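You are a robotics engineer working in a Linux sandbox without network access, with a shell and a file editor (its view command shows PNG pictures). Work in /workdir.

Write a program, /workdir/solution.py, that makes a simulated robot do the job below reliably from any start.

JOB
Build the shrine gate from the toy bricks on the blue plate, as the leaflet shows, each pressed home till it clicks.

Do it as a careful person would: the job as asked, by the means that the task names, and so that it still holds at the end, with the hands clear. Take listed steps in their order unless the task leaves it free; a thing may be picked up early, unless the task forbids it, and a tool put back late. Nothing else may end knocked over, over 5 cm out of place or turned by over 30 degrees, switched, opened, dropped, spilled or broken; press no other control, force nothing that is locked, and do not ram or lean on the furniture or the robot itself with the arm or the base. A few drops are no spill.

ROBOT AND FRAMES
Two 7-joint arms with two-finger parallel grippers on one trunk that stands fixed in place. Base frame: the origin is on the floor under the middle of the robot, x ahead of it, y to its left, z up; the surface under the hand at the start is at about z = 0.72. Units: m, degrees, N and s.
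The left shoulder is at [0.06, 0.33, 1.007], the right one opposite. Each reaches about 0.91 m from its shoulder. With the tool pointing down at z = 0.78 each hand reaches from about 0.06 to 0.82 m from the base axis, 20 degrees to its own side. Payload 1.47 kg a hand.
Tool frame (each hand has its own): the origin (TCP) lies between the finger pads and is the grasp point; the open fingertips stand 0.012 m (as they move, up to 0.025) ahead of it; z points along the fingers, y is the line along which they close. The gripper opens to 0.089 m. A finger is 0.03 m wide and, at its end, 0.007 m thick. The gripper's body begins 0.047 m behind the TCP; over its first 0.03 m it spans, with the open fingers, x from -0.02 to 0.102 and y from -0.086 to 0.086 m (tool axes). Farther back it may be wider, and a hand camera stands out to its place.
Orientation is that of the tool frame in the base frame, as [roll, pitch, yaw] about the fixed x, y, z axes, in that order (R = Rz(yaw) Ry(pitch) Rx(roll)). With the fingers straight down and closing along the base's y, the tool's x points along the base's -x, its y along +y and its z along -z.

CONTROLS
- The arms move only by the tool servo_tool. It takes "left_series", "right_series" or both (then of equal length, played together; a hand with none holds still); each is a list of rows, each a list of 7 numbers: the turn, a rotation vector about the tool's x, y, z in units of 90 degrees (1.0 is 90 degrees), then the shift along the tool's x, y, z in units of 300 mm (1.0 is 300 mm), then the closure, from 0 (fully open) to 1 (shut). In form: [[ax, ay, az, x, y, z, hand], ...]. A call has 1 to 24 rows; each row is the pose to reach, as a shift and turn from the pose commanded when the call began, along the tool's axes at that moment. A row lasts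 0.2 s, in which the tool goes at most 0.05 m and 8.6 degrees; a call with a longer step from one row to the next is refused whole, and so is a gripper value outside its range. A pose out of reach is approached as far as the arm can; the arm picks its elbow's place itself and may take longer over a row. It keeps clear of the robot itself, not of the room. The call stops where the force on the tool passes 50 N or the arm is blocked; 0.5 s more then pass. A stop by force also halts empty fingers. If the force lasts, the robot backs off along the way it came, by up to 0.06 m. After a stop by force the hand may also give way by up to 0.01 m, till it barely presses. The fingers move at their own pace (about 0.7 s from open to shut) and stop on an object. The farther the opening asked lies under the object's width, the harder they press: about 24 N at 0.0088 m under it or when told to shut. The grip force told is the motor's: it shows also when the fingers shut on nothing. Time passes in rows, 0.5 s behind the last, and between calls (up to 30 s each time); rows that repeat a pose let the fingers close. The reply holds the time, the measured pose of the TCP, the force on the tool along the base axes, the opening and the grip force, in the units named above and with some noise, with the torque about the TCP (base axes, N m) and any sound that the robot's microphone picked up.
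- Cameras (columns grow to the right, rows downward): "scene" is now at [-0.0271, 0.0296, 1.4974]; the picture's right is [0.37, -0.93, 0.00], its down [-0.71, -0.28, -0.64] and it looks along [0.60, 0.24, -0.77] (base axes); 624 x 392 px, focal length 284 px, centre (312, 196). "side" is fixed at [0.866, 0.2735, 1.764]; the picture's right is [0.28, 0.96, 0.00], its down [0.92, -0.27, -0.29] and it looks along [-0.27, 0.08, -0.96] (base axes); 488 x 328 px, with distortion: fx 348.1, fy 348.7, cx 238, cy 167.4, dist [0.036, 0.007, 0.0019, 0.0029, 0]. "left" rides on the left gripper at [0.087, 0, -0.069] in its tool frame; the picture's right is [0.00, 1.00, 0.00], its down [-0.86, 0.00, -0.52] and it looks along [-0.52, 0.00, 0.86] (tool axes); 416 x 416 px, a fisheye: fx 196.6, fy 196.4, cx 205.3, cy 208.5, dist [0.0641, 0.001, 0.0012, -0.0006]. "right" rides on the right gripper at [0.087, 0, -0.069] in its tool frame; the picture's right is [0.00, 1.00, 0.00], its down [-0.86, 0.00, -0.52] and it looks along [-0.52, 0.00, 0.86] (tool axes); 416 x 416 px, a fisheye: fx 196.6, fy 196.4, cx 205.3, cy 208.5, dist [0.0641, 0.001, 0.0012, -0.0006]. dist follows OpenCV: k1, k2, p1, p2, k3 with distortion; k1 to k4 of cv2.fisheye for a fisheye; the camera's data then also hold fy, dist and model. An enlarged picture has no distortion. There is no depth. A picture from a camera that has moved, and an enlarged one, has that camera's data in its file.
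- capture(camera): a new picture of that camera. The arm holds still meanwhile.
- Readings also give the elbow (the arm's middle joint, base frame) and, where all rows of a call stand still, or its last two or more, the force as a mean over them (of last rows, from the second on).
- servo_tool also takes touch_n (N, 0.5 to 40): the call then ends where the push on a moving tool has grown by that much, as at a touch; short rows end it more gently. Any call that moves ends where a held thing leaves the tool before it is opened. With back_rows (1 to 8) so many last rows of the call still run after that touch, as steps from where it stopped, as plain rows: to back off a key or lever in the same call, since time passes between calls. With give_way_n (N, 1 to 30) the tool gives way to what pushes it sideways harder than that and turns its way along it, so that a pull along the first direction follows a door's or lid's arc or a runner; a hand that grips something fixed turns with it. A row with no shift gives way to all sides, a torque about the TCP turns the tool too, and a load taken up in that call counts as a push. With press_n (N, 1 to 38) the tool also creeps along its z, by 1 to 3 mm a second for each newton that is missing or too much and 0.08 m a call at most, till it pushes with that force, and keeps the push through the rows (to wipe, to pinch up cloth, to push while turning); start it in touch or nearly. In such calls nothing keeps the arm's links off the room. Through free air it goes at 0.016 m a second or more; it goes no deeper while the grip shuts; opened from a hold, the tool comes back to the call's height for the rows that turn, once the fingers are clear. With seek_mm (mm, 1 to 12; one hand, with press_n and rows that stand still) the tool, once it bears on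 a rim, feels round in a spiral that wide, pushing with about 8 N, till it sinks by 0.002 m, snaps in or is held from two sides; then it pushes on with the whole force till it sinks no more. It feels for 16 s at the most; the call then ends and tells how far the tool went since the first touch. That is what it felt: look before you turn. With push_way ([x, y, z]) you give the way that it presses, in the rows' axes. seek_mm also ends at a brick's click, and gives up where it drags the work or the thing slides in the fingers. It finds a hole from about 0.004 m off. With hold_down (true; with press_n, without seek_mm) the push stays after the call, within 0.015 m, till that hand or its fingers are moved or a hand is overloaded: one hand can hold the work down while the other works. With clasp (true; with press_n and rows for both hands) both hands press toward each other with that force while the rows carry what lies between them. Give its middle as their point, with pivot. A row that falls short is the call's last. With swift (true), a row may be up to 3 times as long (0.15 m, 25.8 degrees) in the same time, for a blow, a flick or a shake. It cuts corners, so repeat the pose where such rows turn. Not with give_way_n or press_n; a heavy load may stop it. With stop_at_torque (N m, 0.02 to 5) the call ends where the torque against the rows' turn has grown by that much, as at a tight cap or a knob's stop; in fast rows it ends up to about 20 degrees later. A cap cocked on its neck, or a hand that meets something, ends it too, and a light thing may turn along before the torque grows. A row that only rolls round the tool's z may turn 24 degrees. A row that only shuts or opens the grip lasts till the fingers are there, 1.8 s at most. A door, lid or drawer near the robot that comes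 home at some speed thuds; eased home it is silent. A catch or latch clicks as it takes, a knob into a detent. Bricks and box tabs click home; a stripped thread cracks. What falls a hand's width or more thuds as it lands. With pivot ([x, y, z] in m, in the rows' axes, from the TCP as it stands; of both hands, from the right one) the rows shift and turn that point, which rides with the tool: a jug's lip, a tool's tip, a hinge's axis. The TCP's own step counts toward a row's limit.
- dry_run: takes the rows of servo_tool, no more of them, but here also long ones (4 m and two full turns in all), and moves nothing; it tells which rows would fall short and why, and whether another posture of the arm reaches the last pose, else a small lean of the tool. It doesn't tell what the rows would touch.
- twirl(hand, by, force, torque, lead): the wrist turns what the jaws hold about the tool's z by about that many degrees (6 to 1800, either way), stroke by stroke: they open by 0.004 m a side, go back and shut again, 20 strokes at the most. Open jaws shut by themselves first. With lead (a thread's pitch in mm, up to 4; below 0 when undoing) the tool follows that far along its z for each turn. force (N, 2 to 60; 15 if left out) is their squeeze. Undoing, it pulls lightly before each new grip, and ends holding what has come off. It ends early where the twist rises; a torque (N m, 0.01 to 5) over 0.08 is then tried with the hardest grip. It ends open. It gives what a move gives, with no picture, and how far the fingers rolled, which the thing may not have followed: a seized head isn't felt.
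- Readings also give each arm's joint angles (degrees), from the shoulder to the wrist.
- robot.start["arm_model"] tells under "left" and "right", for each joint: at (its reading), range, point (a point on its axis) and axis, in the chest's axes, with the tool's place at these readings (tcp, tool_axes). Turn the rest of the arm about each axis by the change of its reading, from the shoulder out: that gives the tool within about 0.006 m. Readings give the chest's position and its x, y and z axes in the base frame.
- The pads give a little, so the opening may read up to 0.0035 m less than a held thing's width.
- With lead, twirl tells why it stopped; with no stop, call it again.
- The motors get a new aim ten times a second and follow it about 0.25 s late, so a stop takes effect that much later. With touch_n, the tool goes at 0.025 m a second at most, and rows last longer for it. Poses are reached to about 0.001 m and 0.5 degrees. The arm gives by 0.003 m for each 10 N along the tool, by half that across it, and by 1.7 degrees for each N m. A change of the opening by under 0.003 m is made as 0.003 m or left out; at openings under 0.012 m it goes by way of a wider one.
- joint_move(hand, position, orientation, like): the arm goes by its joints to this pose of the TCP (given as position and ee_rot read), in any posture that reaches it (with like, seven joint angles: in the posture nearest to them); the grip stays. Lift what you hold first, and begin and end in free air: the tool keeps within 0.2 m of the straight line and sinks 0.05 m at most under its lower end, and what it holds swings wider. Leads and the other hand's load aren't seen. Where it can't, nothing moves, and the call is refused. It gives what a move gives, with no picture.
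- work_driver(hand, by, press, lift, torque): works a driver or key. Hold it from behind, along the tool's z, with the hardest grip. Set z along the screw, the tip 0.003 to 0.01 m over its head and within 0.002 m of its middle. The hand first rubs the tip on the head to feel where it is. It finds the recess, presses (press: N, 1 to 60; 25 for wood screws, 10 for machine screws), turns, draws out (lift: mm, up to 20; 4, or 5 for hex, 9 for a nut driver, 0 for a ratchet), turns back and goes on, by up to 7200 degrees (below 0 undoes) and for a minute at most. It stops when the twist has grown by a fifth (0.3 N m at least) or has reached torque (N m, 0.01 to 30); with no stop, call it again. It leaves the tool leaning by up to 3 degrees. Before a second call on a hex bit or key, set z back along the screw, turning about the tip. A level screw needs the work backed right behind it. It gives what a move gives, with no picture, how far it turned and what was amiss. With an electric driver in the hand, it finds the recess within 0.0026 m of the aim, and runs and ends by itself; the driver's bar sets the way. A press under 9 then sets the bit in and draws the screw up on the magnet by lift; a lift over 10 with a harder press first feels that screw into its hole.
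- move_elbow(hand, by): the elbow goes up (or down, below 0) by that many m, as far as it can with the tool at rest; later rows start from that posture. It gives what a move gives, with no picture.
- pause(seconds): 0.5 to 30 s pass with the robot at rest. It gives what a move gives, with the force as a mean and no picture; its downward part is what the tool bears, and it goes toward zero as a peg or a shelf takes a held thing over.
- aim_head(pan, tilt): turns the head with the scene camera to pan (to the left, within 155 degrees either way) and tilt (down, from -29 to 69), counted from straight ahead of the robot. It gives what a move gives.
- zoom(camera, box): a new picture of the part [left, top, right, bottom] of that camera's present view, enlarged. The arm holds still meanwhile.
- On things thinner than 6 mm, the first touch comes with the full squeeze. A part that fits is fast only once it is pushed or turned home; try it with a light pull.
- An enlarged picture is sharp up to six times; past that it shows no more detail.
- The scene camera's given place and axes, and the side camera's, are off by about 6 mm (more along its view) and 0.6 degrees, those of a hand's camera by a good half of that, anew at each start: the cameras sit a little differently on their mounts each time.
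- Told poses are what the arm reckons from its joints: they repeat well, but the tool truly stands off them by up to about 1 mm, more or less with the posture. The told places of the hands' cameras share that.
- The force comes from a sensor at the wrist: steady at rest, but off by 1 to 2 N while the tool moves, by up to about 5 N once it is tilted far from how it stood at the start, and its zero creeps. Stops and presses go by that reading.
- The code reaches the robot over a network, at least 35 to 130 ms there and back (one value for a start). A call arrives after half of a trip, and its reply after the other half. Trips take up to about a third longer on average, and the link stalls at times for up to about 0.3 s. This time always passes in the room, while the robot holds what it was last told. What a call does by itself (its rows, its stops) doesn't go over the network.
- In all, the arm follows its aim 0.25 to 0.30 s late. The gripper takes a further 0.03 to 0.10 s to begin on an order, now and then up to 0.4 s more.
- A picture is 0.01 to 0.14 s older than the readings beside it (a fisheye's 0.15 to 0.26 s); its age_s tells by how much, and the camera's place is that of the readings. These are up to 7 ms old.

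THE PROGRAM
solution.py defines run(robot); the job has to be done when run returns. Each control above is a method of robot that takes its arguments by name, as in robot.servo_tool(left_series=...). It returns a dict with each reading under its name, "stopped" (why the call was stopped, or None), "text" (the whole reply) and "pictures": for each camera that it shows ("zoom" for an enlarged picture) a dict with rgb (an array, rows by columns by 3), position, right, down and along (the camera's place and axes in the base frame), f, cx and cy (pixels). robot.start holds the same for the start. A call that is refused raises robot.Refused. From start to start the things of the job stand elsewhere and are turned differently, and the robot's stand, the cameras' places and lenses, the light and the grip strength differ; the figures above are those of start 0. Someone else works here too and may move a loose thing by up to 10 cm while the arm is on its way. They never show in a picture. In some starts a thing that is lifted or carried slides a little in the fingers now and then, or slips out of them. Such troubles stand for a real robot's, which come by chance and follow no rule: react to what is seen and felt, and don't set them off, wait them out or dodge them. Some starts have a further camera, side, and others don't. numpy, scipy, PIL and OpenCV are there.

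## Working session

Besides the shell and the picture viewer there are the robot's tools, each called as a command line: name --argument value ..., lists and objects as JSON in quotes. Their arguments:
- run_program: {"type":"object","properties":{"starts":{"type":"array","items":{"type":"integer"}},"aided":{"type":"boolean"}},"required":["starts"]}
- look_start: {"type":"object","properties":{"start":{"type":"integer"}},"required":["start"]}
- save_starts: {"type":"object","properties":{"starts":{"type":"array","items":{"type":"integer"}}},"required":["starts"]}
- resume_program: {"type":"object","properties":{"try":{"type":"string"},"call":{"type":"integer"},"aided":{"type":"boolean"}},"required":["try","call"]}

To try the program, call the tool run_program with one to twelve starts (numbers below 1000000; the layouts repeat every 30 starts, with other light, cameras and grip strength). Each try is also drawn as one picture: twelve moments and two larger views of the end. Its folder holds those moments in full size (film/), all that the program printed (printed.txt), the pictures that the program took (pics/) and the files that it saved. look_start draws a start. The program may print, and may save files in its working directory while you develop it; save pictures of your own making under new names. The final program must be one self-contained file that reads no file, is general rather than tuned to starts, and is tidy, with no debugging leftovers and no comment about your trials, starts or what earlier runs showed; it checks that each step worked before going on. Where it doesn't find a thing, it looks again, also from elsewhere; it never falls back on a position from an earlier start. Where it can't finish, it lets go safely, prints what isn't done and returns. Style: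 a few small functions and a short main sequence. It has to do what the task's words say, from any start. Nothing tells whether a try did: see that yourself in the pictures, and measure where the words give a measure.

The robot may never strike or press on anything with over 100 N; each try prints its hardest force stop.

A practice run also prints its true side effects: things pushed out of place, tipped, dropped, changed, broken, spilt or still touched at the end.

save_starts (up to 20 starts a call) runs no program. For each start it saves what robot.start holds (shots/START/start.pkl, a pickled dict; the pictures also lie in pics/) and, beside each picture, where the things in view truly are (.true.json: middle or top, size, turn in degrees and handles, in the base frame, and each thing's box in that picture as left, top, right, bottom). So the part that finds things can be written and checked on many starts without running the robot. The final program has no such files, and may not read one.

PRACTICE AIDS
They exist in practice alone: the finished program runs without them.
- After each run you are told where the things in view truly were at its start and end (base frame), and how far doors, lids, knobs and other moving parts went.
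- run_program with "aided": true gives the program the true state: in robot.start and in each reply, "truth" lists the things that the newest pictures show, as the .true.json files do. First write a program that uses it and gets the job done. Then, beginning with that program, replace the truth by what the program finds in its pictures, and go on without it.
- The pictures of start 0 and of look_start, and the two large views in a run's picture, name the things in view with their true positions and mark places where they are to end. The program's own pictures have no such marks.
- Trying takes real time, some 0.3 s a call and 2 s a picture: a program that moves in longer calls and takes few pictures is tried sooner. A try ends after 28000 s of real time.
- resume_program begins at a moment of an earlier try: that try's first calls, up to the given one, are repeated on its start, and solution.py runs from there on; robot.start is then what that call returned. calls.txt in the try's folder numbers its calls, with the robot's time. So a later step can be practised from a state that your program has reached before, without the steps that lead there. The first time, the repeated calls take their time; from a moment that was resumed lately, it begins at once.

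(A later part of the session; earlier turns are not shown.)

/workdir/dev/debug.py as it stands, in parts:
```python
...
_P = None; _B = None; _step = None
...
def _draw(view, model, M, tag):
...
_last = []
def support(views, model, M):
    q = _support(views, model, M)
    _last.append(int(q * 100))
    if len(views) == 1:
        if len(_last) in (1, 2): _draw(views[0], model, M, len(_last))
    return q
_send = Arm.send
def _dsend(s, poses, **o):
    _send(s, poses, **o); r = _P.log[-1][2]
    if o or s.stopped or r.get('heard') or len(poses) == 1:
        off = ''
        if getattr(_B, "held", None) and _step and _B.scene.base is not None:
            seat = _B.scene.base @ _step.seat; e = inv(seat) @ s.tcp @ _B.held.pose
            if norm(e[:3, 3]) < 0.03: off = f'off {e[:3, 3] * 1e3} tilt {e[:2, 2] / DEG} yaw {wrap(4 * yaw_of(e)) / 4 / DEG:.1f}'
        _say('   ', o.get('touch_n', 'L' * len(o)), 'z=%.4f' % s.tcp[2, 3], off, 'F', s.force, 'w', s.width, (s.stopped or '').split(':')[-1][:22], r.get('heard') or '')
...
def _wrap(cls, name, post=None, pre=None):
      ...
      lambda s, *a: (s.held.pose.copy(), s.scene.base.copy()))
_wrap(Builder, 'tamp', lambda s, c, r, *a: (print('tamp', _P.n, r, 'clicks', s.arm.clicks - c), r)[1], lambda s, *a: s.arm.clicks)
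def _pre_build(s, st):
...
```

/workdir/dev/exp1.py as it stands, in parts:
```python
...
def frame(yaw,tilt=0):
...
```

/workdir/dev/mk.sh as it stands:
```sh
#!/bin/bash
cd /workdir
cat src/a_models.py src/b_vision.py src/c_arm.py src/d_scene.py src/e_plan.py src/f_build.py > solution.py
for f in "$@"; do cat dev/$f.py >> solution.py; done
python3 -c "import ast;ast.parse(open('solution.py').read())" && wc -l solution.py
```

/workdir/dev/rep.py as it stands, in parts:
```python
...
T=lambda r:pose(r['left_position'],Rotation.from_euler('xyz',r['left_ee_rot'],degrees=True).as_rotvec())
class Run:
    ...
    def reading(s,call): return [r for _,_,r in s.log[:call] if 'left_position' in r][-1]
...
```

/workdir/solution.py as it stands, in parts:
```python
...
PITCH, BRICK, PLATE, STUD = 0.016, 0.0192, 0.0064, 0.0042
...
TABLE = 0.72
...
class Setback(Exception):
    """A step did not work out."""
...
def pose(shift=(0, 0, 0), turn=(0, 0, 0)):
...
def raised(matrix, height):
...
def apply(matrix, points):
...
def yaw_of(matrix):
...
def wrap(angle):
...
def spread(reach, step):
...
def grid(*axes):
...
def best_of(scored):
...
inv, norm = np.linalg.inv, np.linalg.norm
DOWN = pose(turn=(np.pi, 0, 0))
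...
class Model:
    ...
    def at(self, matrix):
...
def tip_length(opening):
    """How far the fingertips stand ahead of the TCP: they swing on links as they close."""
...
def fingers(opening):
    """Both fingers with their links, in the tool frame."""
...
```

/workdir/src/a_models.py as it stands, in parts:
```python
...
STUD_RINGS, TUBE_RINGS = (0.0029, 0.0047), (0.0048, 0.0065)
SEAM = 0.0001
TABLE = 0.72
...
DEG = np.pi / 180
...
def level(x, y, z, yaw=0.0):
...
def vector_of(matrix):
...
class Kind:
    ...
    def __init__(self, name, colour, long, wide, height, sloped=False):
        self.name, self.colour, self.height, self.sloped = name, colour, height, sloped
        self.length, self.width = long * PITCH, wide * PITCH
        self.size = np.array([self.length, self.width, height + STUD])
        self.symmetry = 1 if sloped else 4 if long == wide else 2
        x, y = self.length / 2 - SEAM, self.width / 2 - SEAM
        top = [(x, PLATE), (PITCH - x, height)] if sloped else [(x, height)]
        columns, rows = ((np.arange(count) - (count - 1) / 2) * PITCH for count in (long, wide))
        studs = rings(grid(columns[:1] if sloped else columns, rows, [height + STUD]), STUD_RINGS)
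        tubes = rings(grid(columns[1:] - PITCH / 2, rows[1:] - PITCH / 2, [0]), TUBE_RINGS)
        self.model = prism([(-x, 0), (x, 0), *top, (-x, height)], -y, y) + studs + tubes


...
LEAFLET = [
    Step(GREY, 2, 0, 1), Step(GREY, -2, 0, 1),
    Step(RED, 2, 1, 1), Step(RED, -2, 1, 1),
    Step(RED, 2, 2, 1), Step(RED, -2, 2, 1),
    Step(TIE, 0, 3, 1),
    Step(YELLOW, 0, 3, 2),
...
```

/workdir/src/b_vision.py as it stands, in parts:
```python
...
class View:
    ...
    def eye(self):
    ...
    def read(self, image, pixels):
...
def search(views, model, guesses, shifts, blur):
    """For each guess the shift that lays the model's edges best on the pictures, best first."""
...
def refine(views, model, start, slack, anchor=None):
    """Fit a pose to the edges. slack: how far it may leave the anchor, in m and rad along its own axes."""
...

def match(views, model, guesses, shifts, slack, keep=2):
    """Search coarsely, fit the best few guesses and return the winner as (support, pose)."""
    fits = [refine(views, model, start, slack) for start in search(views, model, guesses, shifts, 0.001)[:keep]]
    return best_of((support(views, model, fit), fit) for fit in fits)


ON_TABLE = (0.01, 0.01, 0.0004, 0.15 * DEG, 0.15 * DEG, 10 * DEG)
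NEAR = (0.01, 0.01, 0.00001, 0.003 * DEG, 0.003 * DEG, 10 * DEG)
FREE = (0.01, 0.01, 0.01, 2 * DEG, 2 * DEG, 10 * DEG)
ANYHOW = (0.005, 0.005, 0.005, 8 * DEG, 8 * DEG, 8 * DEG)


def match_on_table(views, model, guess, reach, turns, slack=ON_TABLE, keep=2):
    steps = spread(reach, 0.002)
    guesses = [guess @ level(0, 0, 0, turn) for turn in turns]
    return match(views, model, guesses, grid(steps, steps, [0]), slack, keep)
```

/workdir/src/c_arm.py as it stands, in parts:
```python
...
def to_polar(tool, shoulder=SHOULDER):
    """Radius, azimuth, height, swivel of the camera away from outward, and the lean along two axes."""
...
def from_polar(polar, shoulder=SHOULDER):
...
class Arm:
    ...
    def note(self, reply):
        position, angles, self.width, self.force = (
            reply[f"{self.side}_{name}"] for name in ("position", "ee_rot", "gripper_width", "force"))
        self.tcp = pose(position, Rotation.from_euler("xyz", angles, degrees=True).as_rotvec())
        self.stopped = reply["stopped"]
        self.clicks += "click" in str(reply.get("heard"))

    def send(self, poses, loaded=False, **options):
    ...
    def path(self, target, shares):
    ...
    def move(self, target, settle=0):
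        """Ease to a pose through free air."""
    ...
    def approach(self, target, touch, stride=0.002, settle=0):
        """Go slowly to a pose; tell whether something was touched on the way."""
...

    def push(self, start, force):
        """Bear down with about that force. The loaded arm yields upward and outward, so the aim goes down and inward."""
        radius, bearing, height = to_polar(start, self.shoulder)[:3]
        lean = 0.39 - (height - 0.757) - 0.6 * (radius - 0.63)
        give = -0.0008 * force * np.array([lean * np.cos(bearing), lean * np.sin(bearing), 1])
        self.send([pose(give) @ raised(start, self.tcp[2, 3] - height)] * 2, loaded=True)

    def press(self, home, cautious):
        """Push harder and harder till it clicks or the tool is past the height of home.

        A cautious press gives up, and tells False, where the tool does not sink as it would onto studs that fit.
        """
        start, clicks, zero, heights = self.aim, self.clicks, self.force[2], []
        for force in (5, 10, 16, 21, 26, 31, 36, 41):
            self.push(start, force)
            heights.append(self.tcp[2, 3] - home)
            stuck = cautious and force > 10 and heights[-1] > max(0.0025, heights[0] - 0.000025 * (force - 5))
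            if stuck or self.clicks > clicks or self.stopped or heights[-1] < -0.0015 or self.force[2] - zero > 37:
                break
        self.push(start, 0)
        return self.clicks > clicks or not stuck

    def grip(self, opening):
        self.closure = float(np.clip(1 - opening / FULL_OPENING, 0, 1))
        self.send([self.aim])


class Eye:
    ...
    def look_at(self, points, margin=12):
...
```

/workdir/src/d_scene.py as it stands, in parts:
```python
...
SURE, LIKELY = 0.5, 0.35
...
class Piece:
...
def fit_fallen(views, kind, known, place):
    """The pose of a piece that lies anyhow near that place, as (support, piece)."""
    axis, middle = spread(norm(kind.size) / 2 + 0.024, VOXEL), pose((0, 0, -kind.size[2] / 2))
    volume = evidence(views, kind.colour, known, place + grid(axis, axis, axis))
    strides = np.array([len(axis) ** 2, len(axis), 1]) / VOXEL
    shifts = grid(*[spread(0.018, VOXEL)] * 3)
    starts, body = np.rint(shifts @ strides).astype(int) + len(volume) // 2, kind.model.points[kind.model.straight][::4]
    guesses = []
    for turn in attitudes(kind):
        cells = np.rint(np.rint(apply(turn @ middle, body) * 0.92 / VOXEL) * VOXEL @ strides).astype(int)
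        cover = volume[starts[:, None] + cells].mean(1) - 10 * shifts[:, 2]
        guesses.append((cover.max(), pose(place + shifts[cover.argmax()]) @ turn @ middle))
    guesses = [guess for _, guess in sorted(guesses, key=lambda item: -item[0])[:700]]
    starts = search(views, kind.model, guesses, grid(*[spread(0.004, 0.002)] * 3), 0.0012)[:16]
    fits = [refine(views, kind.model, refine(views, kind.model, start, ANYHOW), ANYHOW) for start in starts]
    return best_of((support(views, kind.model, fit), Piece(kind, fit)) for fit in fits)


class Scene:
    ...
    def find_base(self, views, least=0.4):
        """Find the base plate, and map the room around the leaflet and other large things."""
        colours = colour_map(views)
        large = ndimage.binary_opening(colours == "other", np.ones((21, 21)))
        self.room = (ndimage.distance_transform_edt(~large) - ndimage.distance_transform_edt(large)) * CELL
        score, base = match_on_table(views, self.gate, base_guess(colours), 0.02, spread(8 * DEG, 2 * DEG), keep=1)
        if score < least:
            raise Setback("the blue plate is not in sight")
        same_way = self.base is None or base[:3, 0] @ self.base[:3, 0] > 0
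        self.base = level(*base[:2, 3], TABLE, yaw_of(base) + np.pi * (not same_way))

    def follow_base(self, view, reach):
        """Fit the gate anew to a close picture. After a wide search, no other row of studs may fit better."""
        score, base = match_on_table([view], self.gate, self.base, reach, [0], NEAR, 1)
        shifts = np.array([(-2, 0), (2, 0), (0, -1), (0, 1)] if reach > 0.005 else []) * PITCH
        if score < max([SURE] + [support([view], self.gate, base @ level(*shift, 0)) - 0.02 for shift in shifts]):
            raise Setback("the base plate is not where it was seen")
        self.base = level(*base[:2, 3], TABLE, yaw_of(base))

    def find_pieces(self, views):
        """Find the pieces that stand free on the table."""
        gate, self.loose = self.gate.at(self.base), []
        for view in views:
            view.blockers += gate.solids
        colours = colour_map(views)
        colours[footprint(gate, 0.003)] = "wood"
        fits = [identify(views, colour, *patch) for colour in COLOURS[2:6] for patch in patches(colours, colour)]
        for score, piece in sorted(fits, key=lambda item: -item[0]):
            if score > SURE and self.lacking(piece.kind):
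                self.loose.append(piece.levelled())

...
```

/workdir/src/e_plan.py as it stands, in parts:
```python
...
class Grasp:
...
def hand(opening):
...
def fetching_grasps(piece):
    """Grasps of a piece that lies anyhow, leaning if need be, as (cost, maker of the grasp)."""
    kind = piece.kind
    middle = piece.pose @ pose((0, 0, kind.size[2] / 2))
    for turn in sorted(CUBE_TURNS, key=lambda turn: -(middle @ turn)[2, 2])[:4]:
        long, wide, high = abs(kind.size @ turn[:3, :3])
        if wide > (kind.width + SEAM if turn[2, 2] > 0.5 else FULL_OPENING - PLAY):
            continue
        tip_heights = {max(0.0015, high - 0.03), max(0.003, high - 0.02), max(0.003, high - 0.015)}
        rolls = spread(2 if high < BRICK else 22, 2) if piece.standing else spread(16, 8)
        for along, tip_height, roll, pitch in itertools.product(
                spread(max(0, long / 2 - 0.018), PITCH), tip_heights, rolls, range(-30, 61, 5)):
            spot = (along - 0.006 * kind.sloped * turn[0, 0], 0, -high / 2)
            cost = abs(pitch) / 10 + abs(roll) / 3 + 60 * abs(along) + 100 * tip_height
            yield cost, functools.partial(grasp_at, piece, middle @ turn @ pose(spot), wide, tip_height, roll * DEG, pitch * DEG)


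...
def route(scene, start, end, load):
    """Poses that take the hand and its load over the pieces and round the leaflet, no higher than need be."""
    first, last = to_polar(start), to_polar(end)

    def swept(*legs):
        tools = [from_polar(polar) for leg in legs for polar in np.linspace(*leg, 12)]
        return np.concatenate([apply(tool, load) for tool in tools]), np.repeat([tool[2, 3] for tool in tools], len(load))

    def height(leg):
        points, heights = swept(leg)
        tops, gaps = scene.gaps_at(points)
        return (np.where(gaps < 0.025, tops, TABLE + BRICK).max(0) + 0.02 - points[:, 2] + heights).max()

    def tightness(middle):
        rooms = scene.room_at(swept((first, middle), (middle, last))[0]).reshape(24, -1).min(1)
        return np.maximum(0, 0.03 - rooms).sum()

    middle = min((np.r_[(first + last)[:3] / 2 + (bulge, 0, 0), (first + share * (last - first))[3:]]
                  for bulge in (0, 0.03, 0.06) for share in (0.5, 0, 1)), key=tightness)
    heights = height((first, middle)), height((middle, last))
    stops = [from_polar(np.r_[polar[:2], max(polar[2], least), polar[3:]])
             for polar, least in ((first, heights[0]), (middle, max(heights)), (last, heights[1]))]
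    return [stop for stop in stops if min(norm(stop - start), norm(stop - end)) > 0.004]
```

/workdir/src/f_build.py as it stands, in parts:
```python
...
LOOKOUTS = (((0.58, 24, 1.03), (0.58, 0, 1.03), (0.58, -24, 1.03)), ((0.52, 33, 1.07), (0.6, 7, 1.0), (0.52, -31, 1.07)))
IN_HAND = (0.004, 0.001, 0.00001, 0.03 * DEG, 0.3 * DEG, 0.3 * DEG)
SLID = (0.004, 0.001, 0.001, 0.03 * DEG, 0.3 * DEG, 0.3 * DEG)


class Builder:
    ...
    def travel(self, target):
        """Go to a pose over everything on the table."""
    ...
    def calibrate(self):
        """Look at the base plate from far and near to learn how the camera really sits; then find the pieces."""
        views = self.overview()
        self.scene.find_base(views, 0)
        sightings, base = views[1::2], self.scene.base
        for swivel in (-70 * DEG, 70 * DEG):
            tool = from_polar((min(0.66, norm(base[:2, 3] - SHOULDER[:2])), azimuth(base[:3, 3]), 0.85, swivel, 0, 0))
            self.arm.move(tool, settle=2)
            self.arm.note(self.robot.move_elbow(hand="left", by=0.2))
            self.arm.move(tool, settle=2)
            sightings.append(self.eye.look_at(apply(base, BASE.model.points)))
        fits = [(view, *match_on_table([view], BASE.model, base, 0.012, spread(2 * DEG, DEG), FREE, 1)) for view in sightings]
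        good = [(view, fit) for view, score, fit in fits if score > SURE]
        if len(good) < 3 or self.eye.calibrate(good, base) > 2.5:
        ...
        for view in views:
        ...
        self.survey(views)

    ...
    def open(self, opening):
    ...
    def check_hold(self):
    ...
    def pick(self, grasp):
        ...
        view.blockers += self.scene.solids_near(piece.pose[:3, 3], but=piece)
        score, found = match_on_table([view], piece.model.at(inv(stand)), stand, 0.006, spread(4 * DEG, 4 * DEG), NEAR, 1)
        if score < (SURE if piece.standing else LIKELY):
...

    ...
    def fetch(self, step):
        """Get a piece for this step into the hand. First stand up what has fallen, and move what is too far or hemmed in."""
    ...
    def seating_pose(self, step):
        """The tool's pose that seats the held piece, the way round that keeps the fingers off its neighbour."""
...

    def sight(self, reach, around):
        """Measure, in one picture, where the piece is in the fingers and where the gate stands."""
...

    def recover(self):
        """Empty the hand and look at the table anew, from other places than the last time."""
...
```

```bash
cd /workdir; sed -i 's/^SEAM = 0.0001/ROUNDING = 0.00025/; s/self.length \/ 2 - SEAM, self.width \/ 2 - SEAM/self.length \/ 2 - ROUNDING, self.width \/ 2 - ROUNDING/' src/a_models.py; sed -i 's/kind.width + SEAM if/kind.width + 0.001 if/' src/e_plan.py; cat > dev/t16.py <<'E'
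from rep import *
rows=[]
for n in sys.argv[1:]:
    R=Run(n);t0=None
    for i,(nm,kw,r) in enumerate(R.log):
        if nm!='servo_tool' or 'left_series' not in kw: continue
        if kw.get('touch_n')==2: t0=T(r);f0=np.array(r['left_force']);continue
        if len(kw['left_series'])!=2 or len(kw)>1: t0=None
        if t0 is None: continue
        F=np.array(r['left_force'])-f0
        if F[2]>14:
            p=to_polar(t0);B=level(0,0,0,-p[1])[:3,:3];t=T(r)
            rot=B@Rotation.from_matrix(t[:3,:3]@t0[:3,:3].T).as_rotvec()/DEG
            rows.append([p[0],p[2],p[3],F[2],*rot/F[2],*(B@F)[:2]/F[2],*(B@(t-t0)[:3,3])[:2]*1e3/F[2],r['left_gripper_width']>0.01,*(B@r['left_moment'])[:2]/F[2]*1e3])
A=np.array(rows);print(len(A));X=np.c_[np.ones(len(A)),A[:,0]-.63,A[:,1]-.8,np.sign(A[:,2])]
np.set_printoptions(precision=3)
for j,nme in zip((4,5,6,7,8,9,10,12,13),'rot_r rot_t rot_z Fr Ft dr dt Mr Mt'.split()):
    c=np.linalg.lstsq(X,A[:,j],rcond=None)[0];print(nme,c,'res',(A[:,j]-X@c).std().round(3))
print(A[:,0].min(),A[:,0].max())
E
python3 dev/t16.py 018_start0 018_start7 018_start1 018_start4
```

```text
212
rot_r [ 0.003  0.002  0.006 -0.004] res 0.011
rot_t [-0.045 -0.014 -0.165  0.003] res 0.008
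rot_z [-0.     0.013  0.01  -0.   ] res 0.004
Fr [-0.063 -0.019 -0.446  0.008] res 0.047
Ft [ 0.007  0.049  0.107 -0.007] res 0.024
dr [-0.021 -0.055  0.157 -0.001] res 0.016
dt [-0.001  0.019  0.022  0.003] res 0.009
Mr [  0.957  -2.615 -12.411  -2.767] res 4.712
Mt [  8.826   0.288 -70.873   1.737] res 3.248
0.5567677163773058 0.6467287684957274
```

```bash
cd /workdir; python3 - <<'E'
p='src/c_arm.py';s=open(p).read()
s=s.replace('''        self.clicks += "click" in str(reply.get("heard"))
''','''        self.clicks += str(reply.get("heard")).count("click") - str(reply.get("heard")).count("pop")
''')
a=s.index('    def push(self');b=s.index('    def grip(self, opening):')
s=s[:a]+'''    def push(self, start, force):
        """Bear down with about that force. The loaded arm yields upward and outward and tilts, so aim the other way."""
        polar = to_polar(start, self.shoulder)
        radius, polar[2] = polar[0], self.tcp[2, 3]
        inward = 0.35 - (polar[2] - 0.8) - 0.6 * (radius - 0.63)
        tilt = (0.045 + 0.165 * (polar[2] - 0.8)) * DEG
        self.send([from_polar(polar + force * np.array([-0.0008 * inward, 0, -0.0008, 0, 0, tilt]), self.shoulder)] * 2, True)

    def press(self, home, most, jam=np.inf):
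        """Push harder and harder till it clicks or the tool is past the height of home.

        Give up early, and tell False, where the tool sticks higher than jam over its home.
        """
        start, clicks, zero, heights = self.aim, self.clicks, self.force[2], []
        for force in np.arange(5.3, most + 5, 5.3):
            self.push(start, force)
            heights.append(self.tcp[2, 3] - home)
            stuck = force > 15 and heights[-1] > max(jam, heights[0] - 0.0006)
            if stuck or self.clicks > clicks or self.stopped or heights[-1] < -0.0015 or self.force[2] - zero > most - 2:
                break
        self.push(start, 0)
        return self.clicks > clicks or not stuck

'''+s[b:]
open(p,'w').write(s)

p='src/b_vision.py';s=open(p).read()
s=s.replace('''def match(views, model, guesses, shifts, slack, keep=2):
    """Search coarsely, fit the best few guesses and return the winner as (support, pose)."""
    fits = [refine(views, model, start, slack) for start in search(views, model, guesses, shifts, 0.001)[:keep]]
    return best_of((support(views, model, fit), fit) for fit in fits)
''','''def best_fit(views, model, starts, slack, anchor=None):
    """The best of the fits from several starts, as (support, pose)."""
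    fits = [refine(views, model, start, slack, anchor) for start in starts]
    return best_of((support(views, model, fit), fit) for fit in fits)


def polish(views, model, fit, slack, anchor=None):
    """Fit again from all around, since the rings of the studs allow false fits close to the true one."""
    nudges = np.array([(0, 0), (1, 0), (-1, 0), (0, 1), (0, -1)]) * 0.0013
    return best_fit(views, model, [fit @ level(*nudge, 0) for nudge in nudges], slack, anchor)
''')
a=s.index('ANYHOW = ')
s=s[:a]+'''ANYHOW = (0.005, 0.005, 0.005, 8 * DEG, 8 * DEG, 8 * DEG)
IN_HAND = (0.004, 0.001, 0.00001, 0.03 * DEG, 0.3 * DEG, 0.3 * DEG)
SLID = (0.004, 0.001, 0.003, 0.03 * DEG, 0.5 * DEG, 0.3 * DEG)


def match_on_table(views, model, guess, reach, turns, slack=ON_TABLE, keep=1):
    """Search coarsely around a level pose, fit the best few turns and return the winner as (support, pose)."""
    steps, guesses = spread(reach, 0.002), [guess @ level(0, 0, 0, turn) for turn in turns]
    return best_fit(views, model, search(views, model, guesses, grid(steps, steps, [0]), 0.001)[:keep], slack)


def match_closely(views, model, guess, reach, turns):
    return polish(views, model, match_on_table(views, model, guess, reach, turns, NEAR)[1], NEAR)


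def match_in_hand(views, model, tool):
    """Fit a model given in the tool's frame. Its height stays as it is, unless it has clearly slid in the fingers."""
    steps, guesses = spread(0.008, 0.001), [tool @ pose(turn=(0, pitch, 0)) for pitch in spread(8 * DEG, 4 * DEG)]
    starts = search(views, model, guesses, grid(steps, [0], steps) @ tool[:3, :3].T, 0.0006)[:3]
    fit = best_fit(views, model, [tool, *starts], SLID, tool)[1]
    return polish(views, model, fit, SLID if abs(fit[2, 3] - tool[2, 3]) > 0.0009 else IN_HAND, tool)
'''
open(p,'w').write(s)

p='src/d_scene.py';s=open(p).read()
s=s.replace('spread(8 * DEG, 2 * DEG), keep=1)','spread(8 * DEG, 2 * DEG))')
a=s.index('    def follow_base(self');b=s.index('    def find_pieces(self')
s=s[:a]+'''    def follow_base(self, views, reach):
        """Fit the gate anew to close pictures. After a wide search, no other row of studs may fit better."""
        score, base = match_closely(views, self.gate, self.base, reach, [0])
        shifts = np.array([(-2, 0), (2, 0), (0, -1), (0, 1)] if reach > 0.005 else []) * PITCH
        if score < max([SURE] + [support(views, self.gate, base @ level(*shift, 0)) - 0.02 for shift in shifts]):
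            raise Setback("the base plate is not where it was seen")
        self.base = level(*base[:2, 3], TABLE, yaw_of(base))

    def on_seat(self, step):
        """The loose piece that has come to rest right on this step's studs, or None."""
        for piece in self.loose:
            off = inv(self.base @ step.seat) @ piece.pose
            turn = wrap(step.kind.symmetry * yaw_of(off)) / step.kind.symmetry
            if piece.kind is step.kind and norm(off[:3, 3] * (1, 1, 0.4)) < 0.0035 and norm((turn, *off[:2, 2])) < 8 * DEG:
                return piece
        return None

'''+s[b:]
s=s.replace('''    starts = search(views, kind.model, guesses, grid(*[spread(0.004, 0.002)] * 3), 0.0012)[:16]
    fits = [refine(views, kind.model, refine(views, kind.model, start, ANYHOW), ANYHOW) for start in starts]
    return best_of((support(views, kind.model, fit), Piece(kind, fit)) for fit in fits)
''','''    starts = search(views, kind.model, guesses, grid(*[spread(0.004, 0.002)] * 3), 0.0012)[:16]
    score, fit = best_fit(views, kind.model, [refine(views, kind.model, start, ANYHOW) for start in starts], ANYHOW)
    return score, Piece(kind, fit)
''')
open(p,'w').write(s)

p='src/f_build.py';s=open(p).read()
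s=s.replace('''IN_HAND = (0.004, 0.001, 0.00001, 0.03 * DEG, 0.3 * DEG, 0.3 * DEG)
SLID = (0.004, 0.001, 0.001, 0.03 * DEG, 0.3 * DEG, 0.3 * DEG)
''','')
s=s.replace('spread(2 * DEG, DEG), FREE, 1))','spread(2 * DEG, DEG), FREE))')
s=s.replace('match_on_table([view], piece.model.at(inv(stand)), stand, 0.006, spread(4 * DEG, 4 * DEG), NEAR, 1)','match_closely([view], piece.model.at(inv(stand)), stand, 0.006, spread(4 * DEG, 4 * DEG))')
a=s.index('    def sight(self');b=s.index('    def recover(self')
s=s[:a]+'''    def sight(self, reach, *subjects):
        """Measure where the piece is in the fingers and where the gate stands, in a picture of it with each subject."""
        scene, model, tool = self.scene, self.held.model, self.arm.tcp
        self.check_hold()
        views = [self.eye.look_at(np.r_[apply(tool, model.points), apply(scene.base, subject.points)], 20)
                 for subject in subjects]
        score, found = match_in_hand(views, model, tool)
        if score < LIKELY:
            raise Setback(f"the {self.held.kind.name} does not sit in the fingers as it should")
        self.held.pose = inv(tool) @ found @ self.held.pose
        for view in views:
            view.blockers += model.at(found).solids
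        scene.follow_base(views, reach)

    def hover(self, step):
        """Bring the held piece close over its seat; tell whether it has touched the studs."""
        arm, scene = self.arm, self.scene
        self.travel(raised(self.seating_pose(step), 0.045))
        self.sight(0.008, scene.gate)
        tool = pose(scene.base[:3, 0] * np.sign(step.along) * 0.0012 * step.beside) @ self.seating_pose(step)
        arm.move(raised(tool, 0.03))
        touched = arm.approach(raised(tool, 0.009), touch=3.5, stride=0.003, settle=2)
        if touched:
            if arm.tcp[2, 3] > tool[2, 3] + 0.014:
                raise Setback(f"the {step.kind.name} met something over its seat")
            arm.move(raised(arm.aim, 0.004), settle=2)
        return touched

    def press_on(self, step, nudge=0.0, jam=np.inf):
        """Lower the held piece onto its seat and press. Where it only rests on the studs, lift it again and tell False."""
        arm, tool = self.arm, self.seating_pose(step) @ pose((nudge, 0, 0))
        arm.move(raised(tool, 0.007))
        arm.approach(raised(tool, -0.002), touch=2, stride=0.001)
        self.check_hold()
        if arm.press(tool[2, 3], 31, jam):
            return True
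        self.held.pose = pose((0, 0, arm.tcp[2, 3] - tool[2, 3] - STUD)) @ self.held.pose
        arm.move(raised(arm.aim, 0.004), settle=2)
        return False

    def set_on(self, step):
        """Press the held piece onto its studs, aiming anew after each miss.

        Once it has touched them the gate may hang on it, so it is then never carried off again.
        """
        touched = self.hover(step)
        for nudge in (0, 0, 0.0007, -0.0007, 0.0013, -0.0013):
            try:
                self.sight(0.002, self.scene.gate, step.kind.model.at(step.seat))
            except Setback:
                if touched and self.held:
                    break
                raise
            if self.press_on(step, nudge, jam=0.0038):
                return
            touched = True
        self.press_on(step)

    def tamp(self, step):
        """Press on the piece's top with the shut fingertips till it clicks; tell whether it is home."""
        arm, kind, seat = self.arm, step.kind, self.scene.base @ step.seat
        arm.grip(0)
        for share in (-1, 1, 0):
            along = -0.008 if kind.sloped else share * (kind.length - kind.width) / 3
            top = level(*apply(seat, (along, 0, kind.size[2] + tip_length(0))), yaw_of(arm.aim)) @ DOWN
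            self.travel(raised(top, 0.022))
            arm.approach(raised(top, -0.003), touch=2, stride=0.0015)
            arm.press(top[2, 3], 39)
            home = abs(arm.tcp[2, 3] - top[2, 3]) < 0.002
            arm.move(raised(top, 0.022))
            if home and arm.clicks > 0:
                break
        return home

    def build_in(self, step):
        arm, scene = self.arm, self.scene
        if (piece := scene.on_seat(step)) and self.tamp(step):
            scene.loose.remove(piece)
        else:
            self.fetch(step)
            arm.clicks = 0
            self.set_on(step)
            self.held = None
            self.open(self.opening)
            arm.move(raised(arm.aim, 0.045))
            if arm.clicks < 1 and not self.tamp(step):
                raise Setback(f"the {step.kind.name} has not clicked home")
        scene.built.append(step)
        arm.clicks = 0

'''+s[b:]
open(p,'w').write(s)

p='dev/debug.py';s=open(p).read()
s=s.replace('''    if len(views) == 1:
        if len(_last) in (1, 2): _draw(views[0], model, M, len(_last))
    return q
''','''    return q
_polish = polish
def polish(views, model, fit, slack, anchor=None):
    n = len(_last); q, M = _polish(views, model, fit, slack, anchor); del _last[n:]
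    _last.append(f'P{q * 100:.0f}'); _draw(views[-1], model, M, 'h' if anchor is not None else 'b'); return q, M
_bf = best_fit
def best_fit(*a):
    n = len(_last); r = _bf(*a); del _last[n:]; _last.append(int(r[0] * 100)); return r
''').replace("_wrap(Builder, 'tamp', lambda s, c, r, *a: (print('tamp', _P.n, r, 'clicks', s.arm.clicks - c), r)[1], lambda s, *a: s.arm.clicks)",
"_wrap(Builder, 'tamp', lambda s, c, r, *a: (print('tamp', len(s.scene.built), _P.n, r, 'clicks', c, s.arm.clicks), r)[1], lambda s, *a: s.arm.clicks)\n_wrap(Builder, 'press_on', lambda s, c, r, *a: r or print('miss', len(s.scene.built), _P.n))")
open(p,'w').write(s)
E
dev/mk.sh debug; python3 -m pyflakes solution.py 2>&1 | head
```

```text
1325 solution.py
python3.13: No module named pyflakes
```

```bash
cd /workdir; python3 - <<'E'
p='src/e_plan.py';s=open(p).read()
a=s.index('    heights = height((first')
s=s[:a]+'''    heights = height((first, middle)), height((middle, last))
    for polar, least in ((first, heights[0]), (middle, max(heights)), (last, heights[1])):
        polar[2] = max(polar[2], least)
    stops = map(from_polar, (first, middle, last) if norm(2 * middle - first - last) > 0.004 else (first, last))
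    return [stop for stop in stops if min(norm(stop - start), norm(stop - end)) > 0.004]
'''
open(p,'w').write(s)
p='src/f_build.py';s=open(p).read()
s=s.replace('''        arm.grip(0)
        for share in (-1, 1, 0):
''','''        yaw = yaw_of(seat) + np.pi * (seat[:3, 0] @ arm.aim[:3, 0] < 0)
        arm.grip(0)
        for share in (-1, 1, 0):
''').replace('tip_length(0))), yaw_of(arm.aim)) @ DOWN','tip_length(0))), yaw) @ DOWN')
open(p,'w').write(s)
E
dev/mk.sh debug; cat > dev/t17.py <<'E'
import sys;sys.path.insert(0,'dev')
from rep import *
R=Run('018_start0');c=465;sc=R.scene(c);tool=T(R.reading(c));v=R.view(c)
t=time.time();print(match_in_hand([v],sc.held.model,tool)[0],time.time()-t)
v.blockers+=sc.held.model.at(tool).solids;b=sc.base.copy();sc.follow_base([v],.002);print(vector_of(inv(b)@sc.base)*U,time.time()-t)
print([to_polar(p) for p in route(sc,tool,from_polar((.55,.5,.8,1,0,0)),hand(.042).points[::3])],time.time()-t)
sc=R.scene(524);print([sc.on_seat(s) is not None for s in LEAFLET])
E
python3 dev/t17.py
```

```text
1327 solution.py
0.7582784854946807 0.695497989654541
[-0.55 -0.23  0.    0.    0.   -0.53] 1.301745891571045
[array([0.63, 0.05, 0.88, 1.85, 0.01, 0.  ]), array([0.65, 0.28, 0.88, 1.42, 0.  , 0.  ])] 1.3950793743133545
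[False, False, False, False, False, False, False, False, False, False, False, True, False, False]
```

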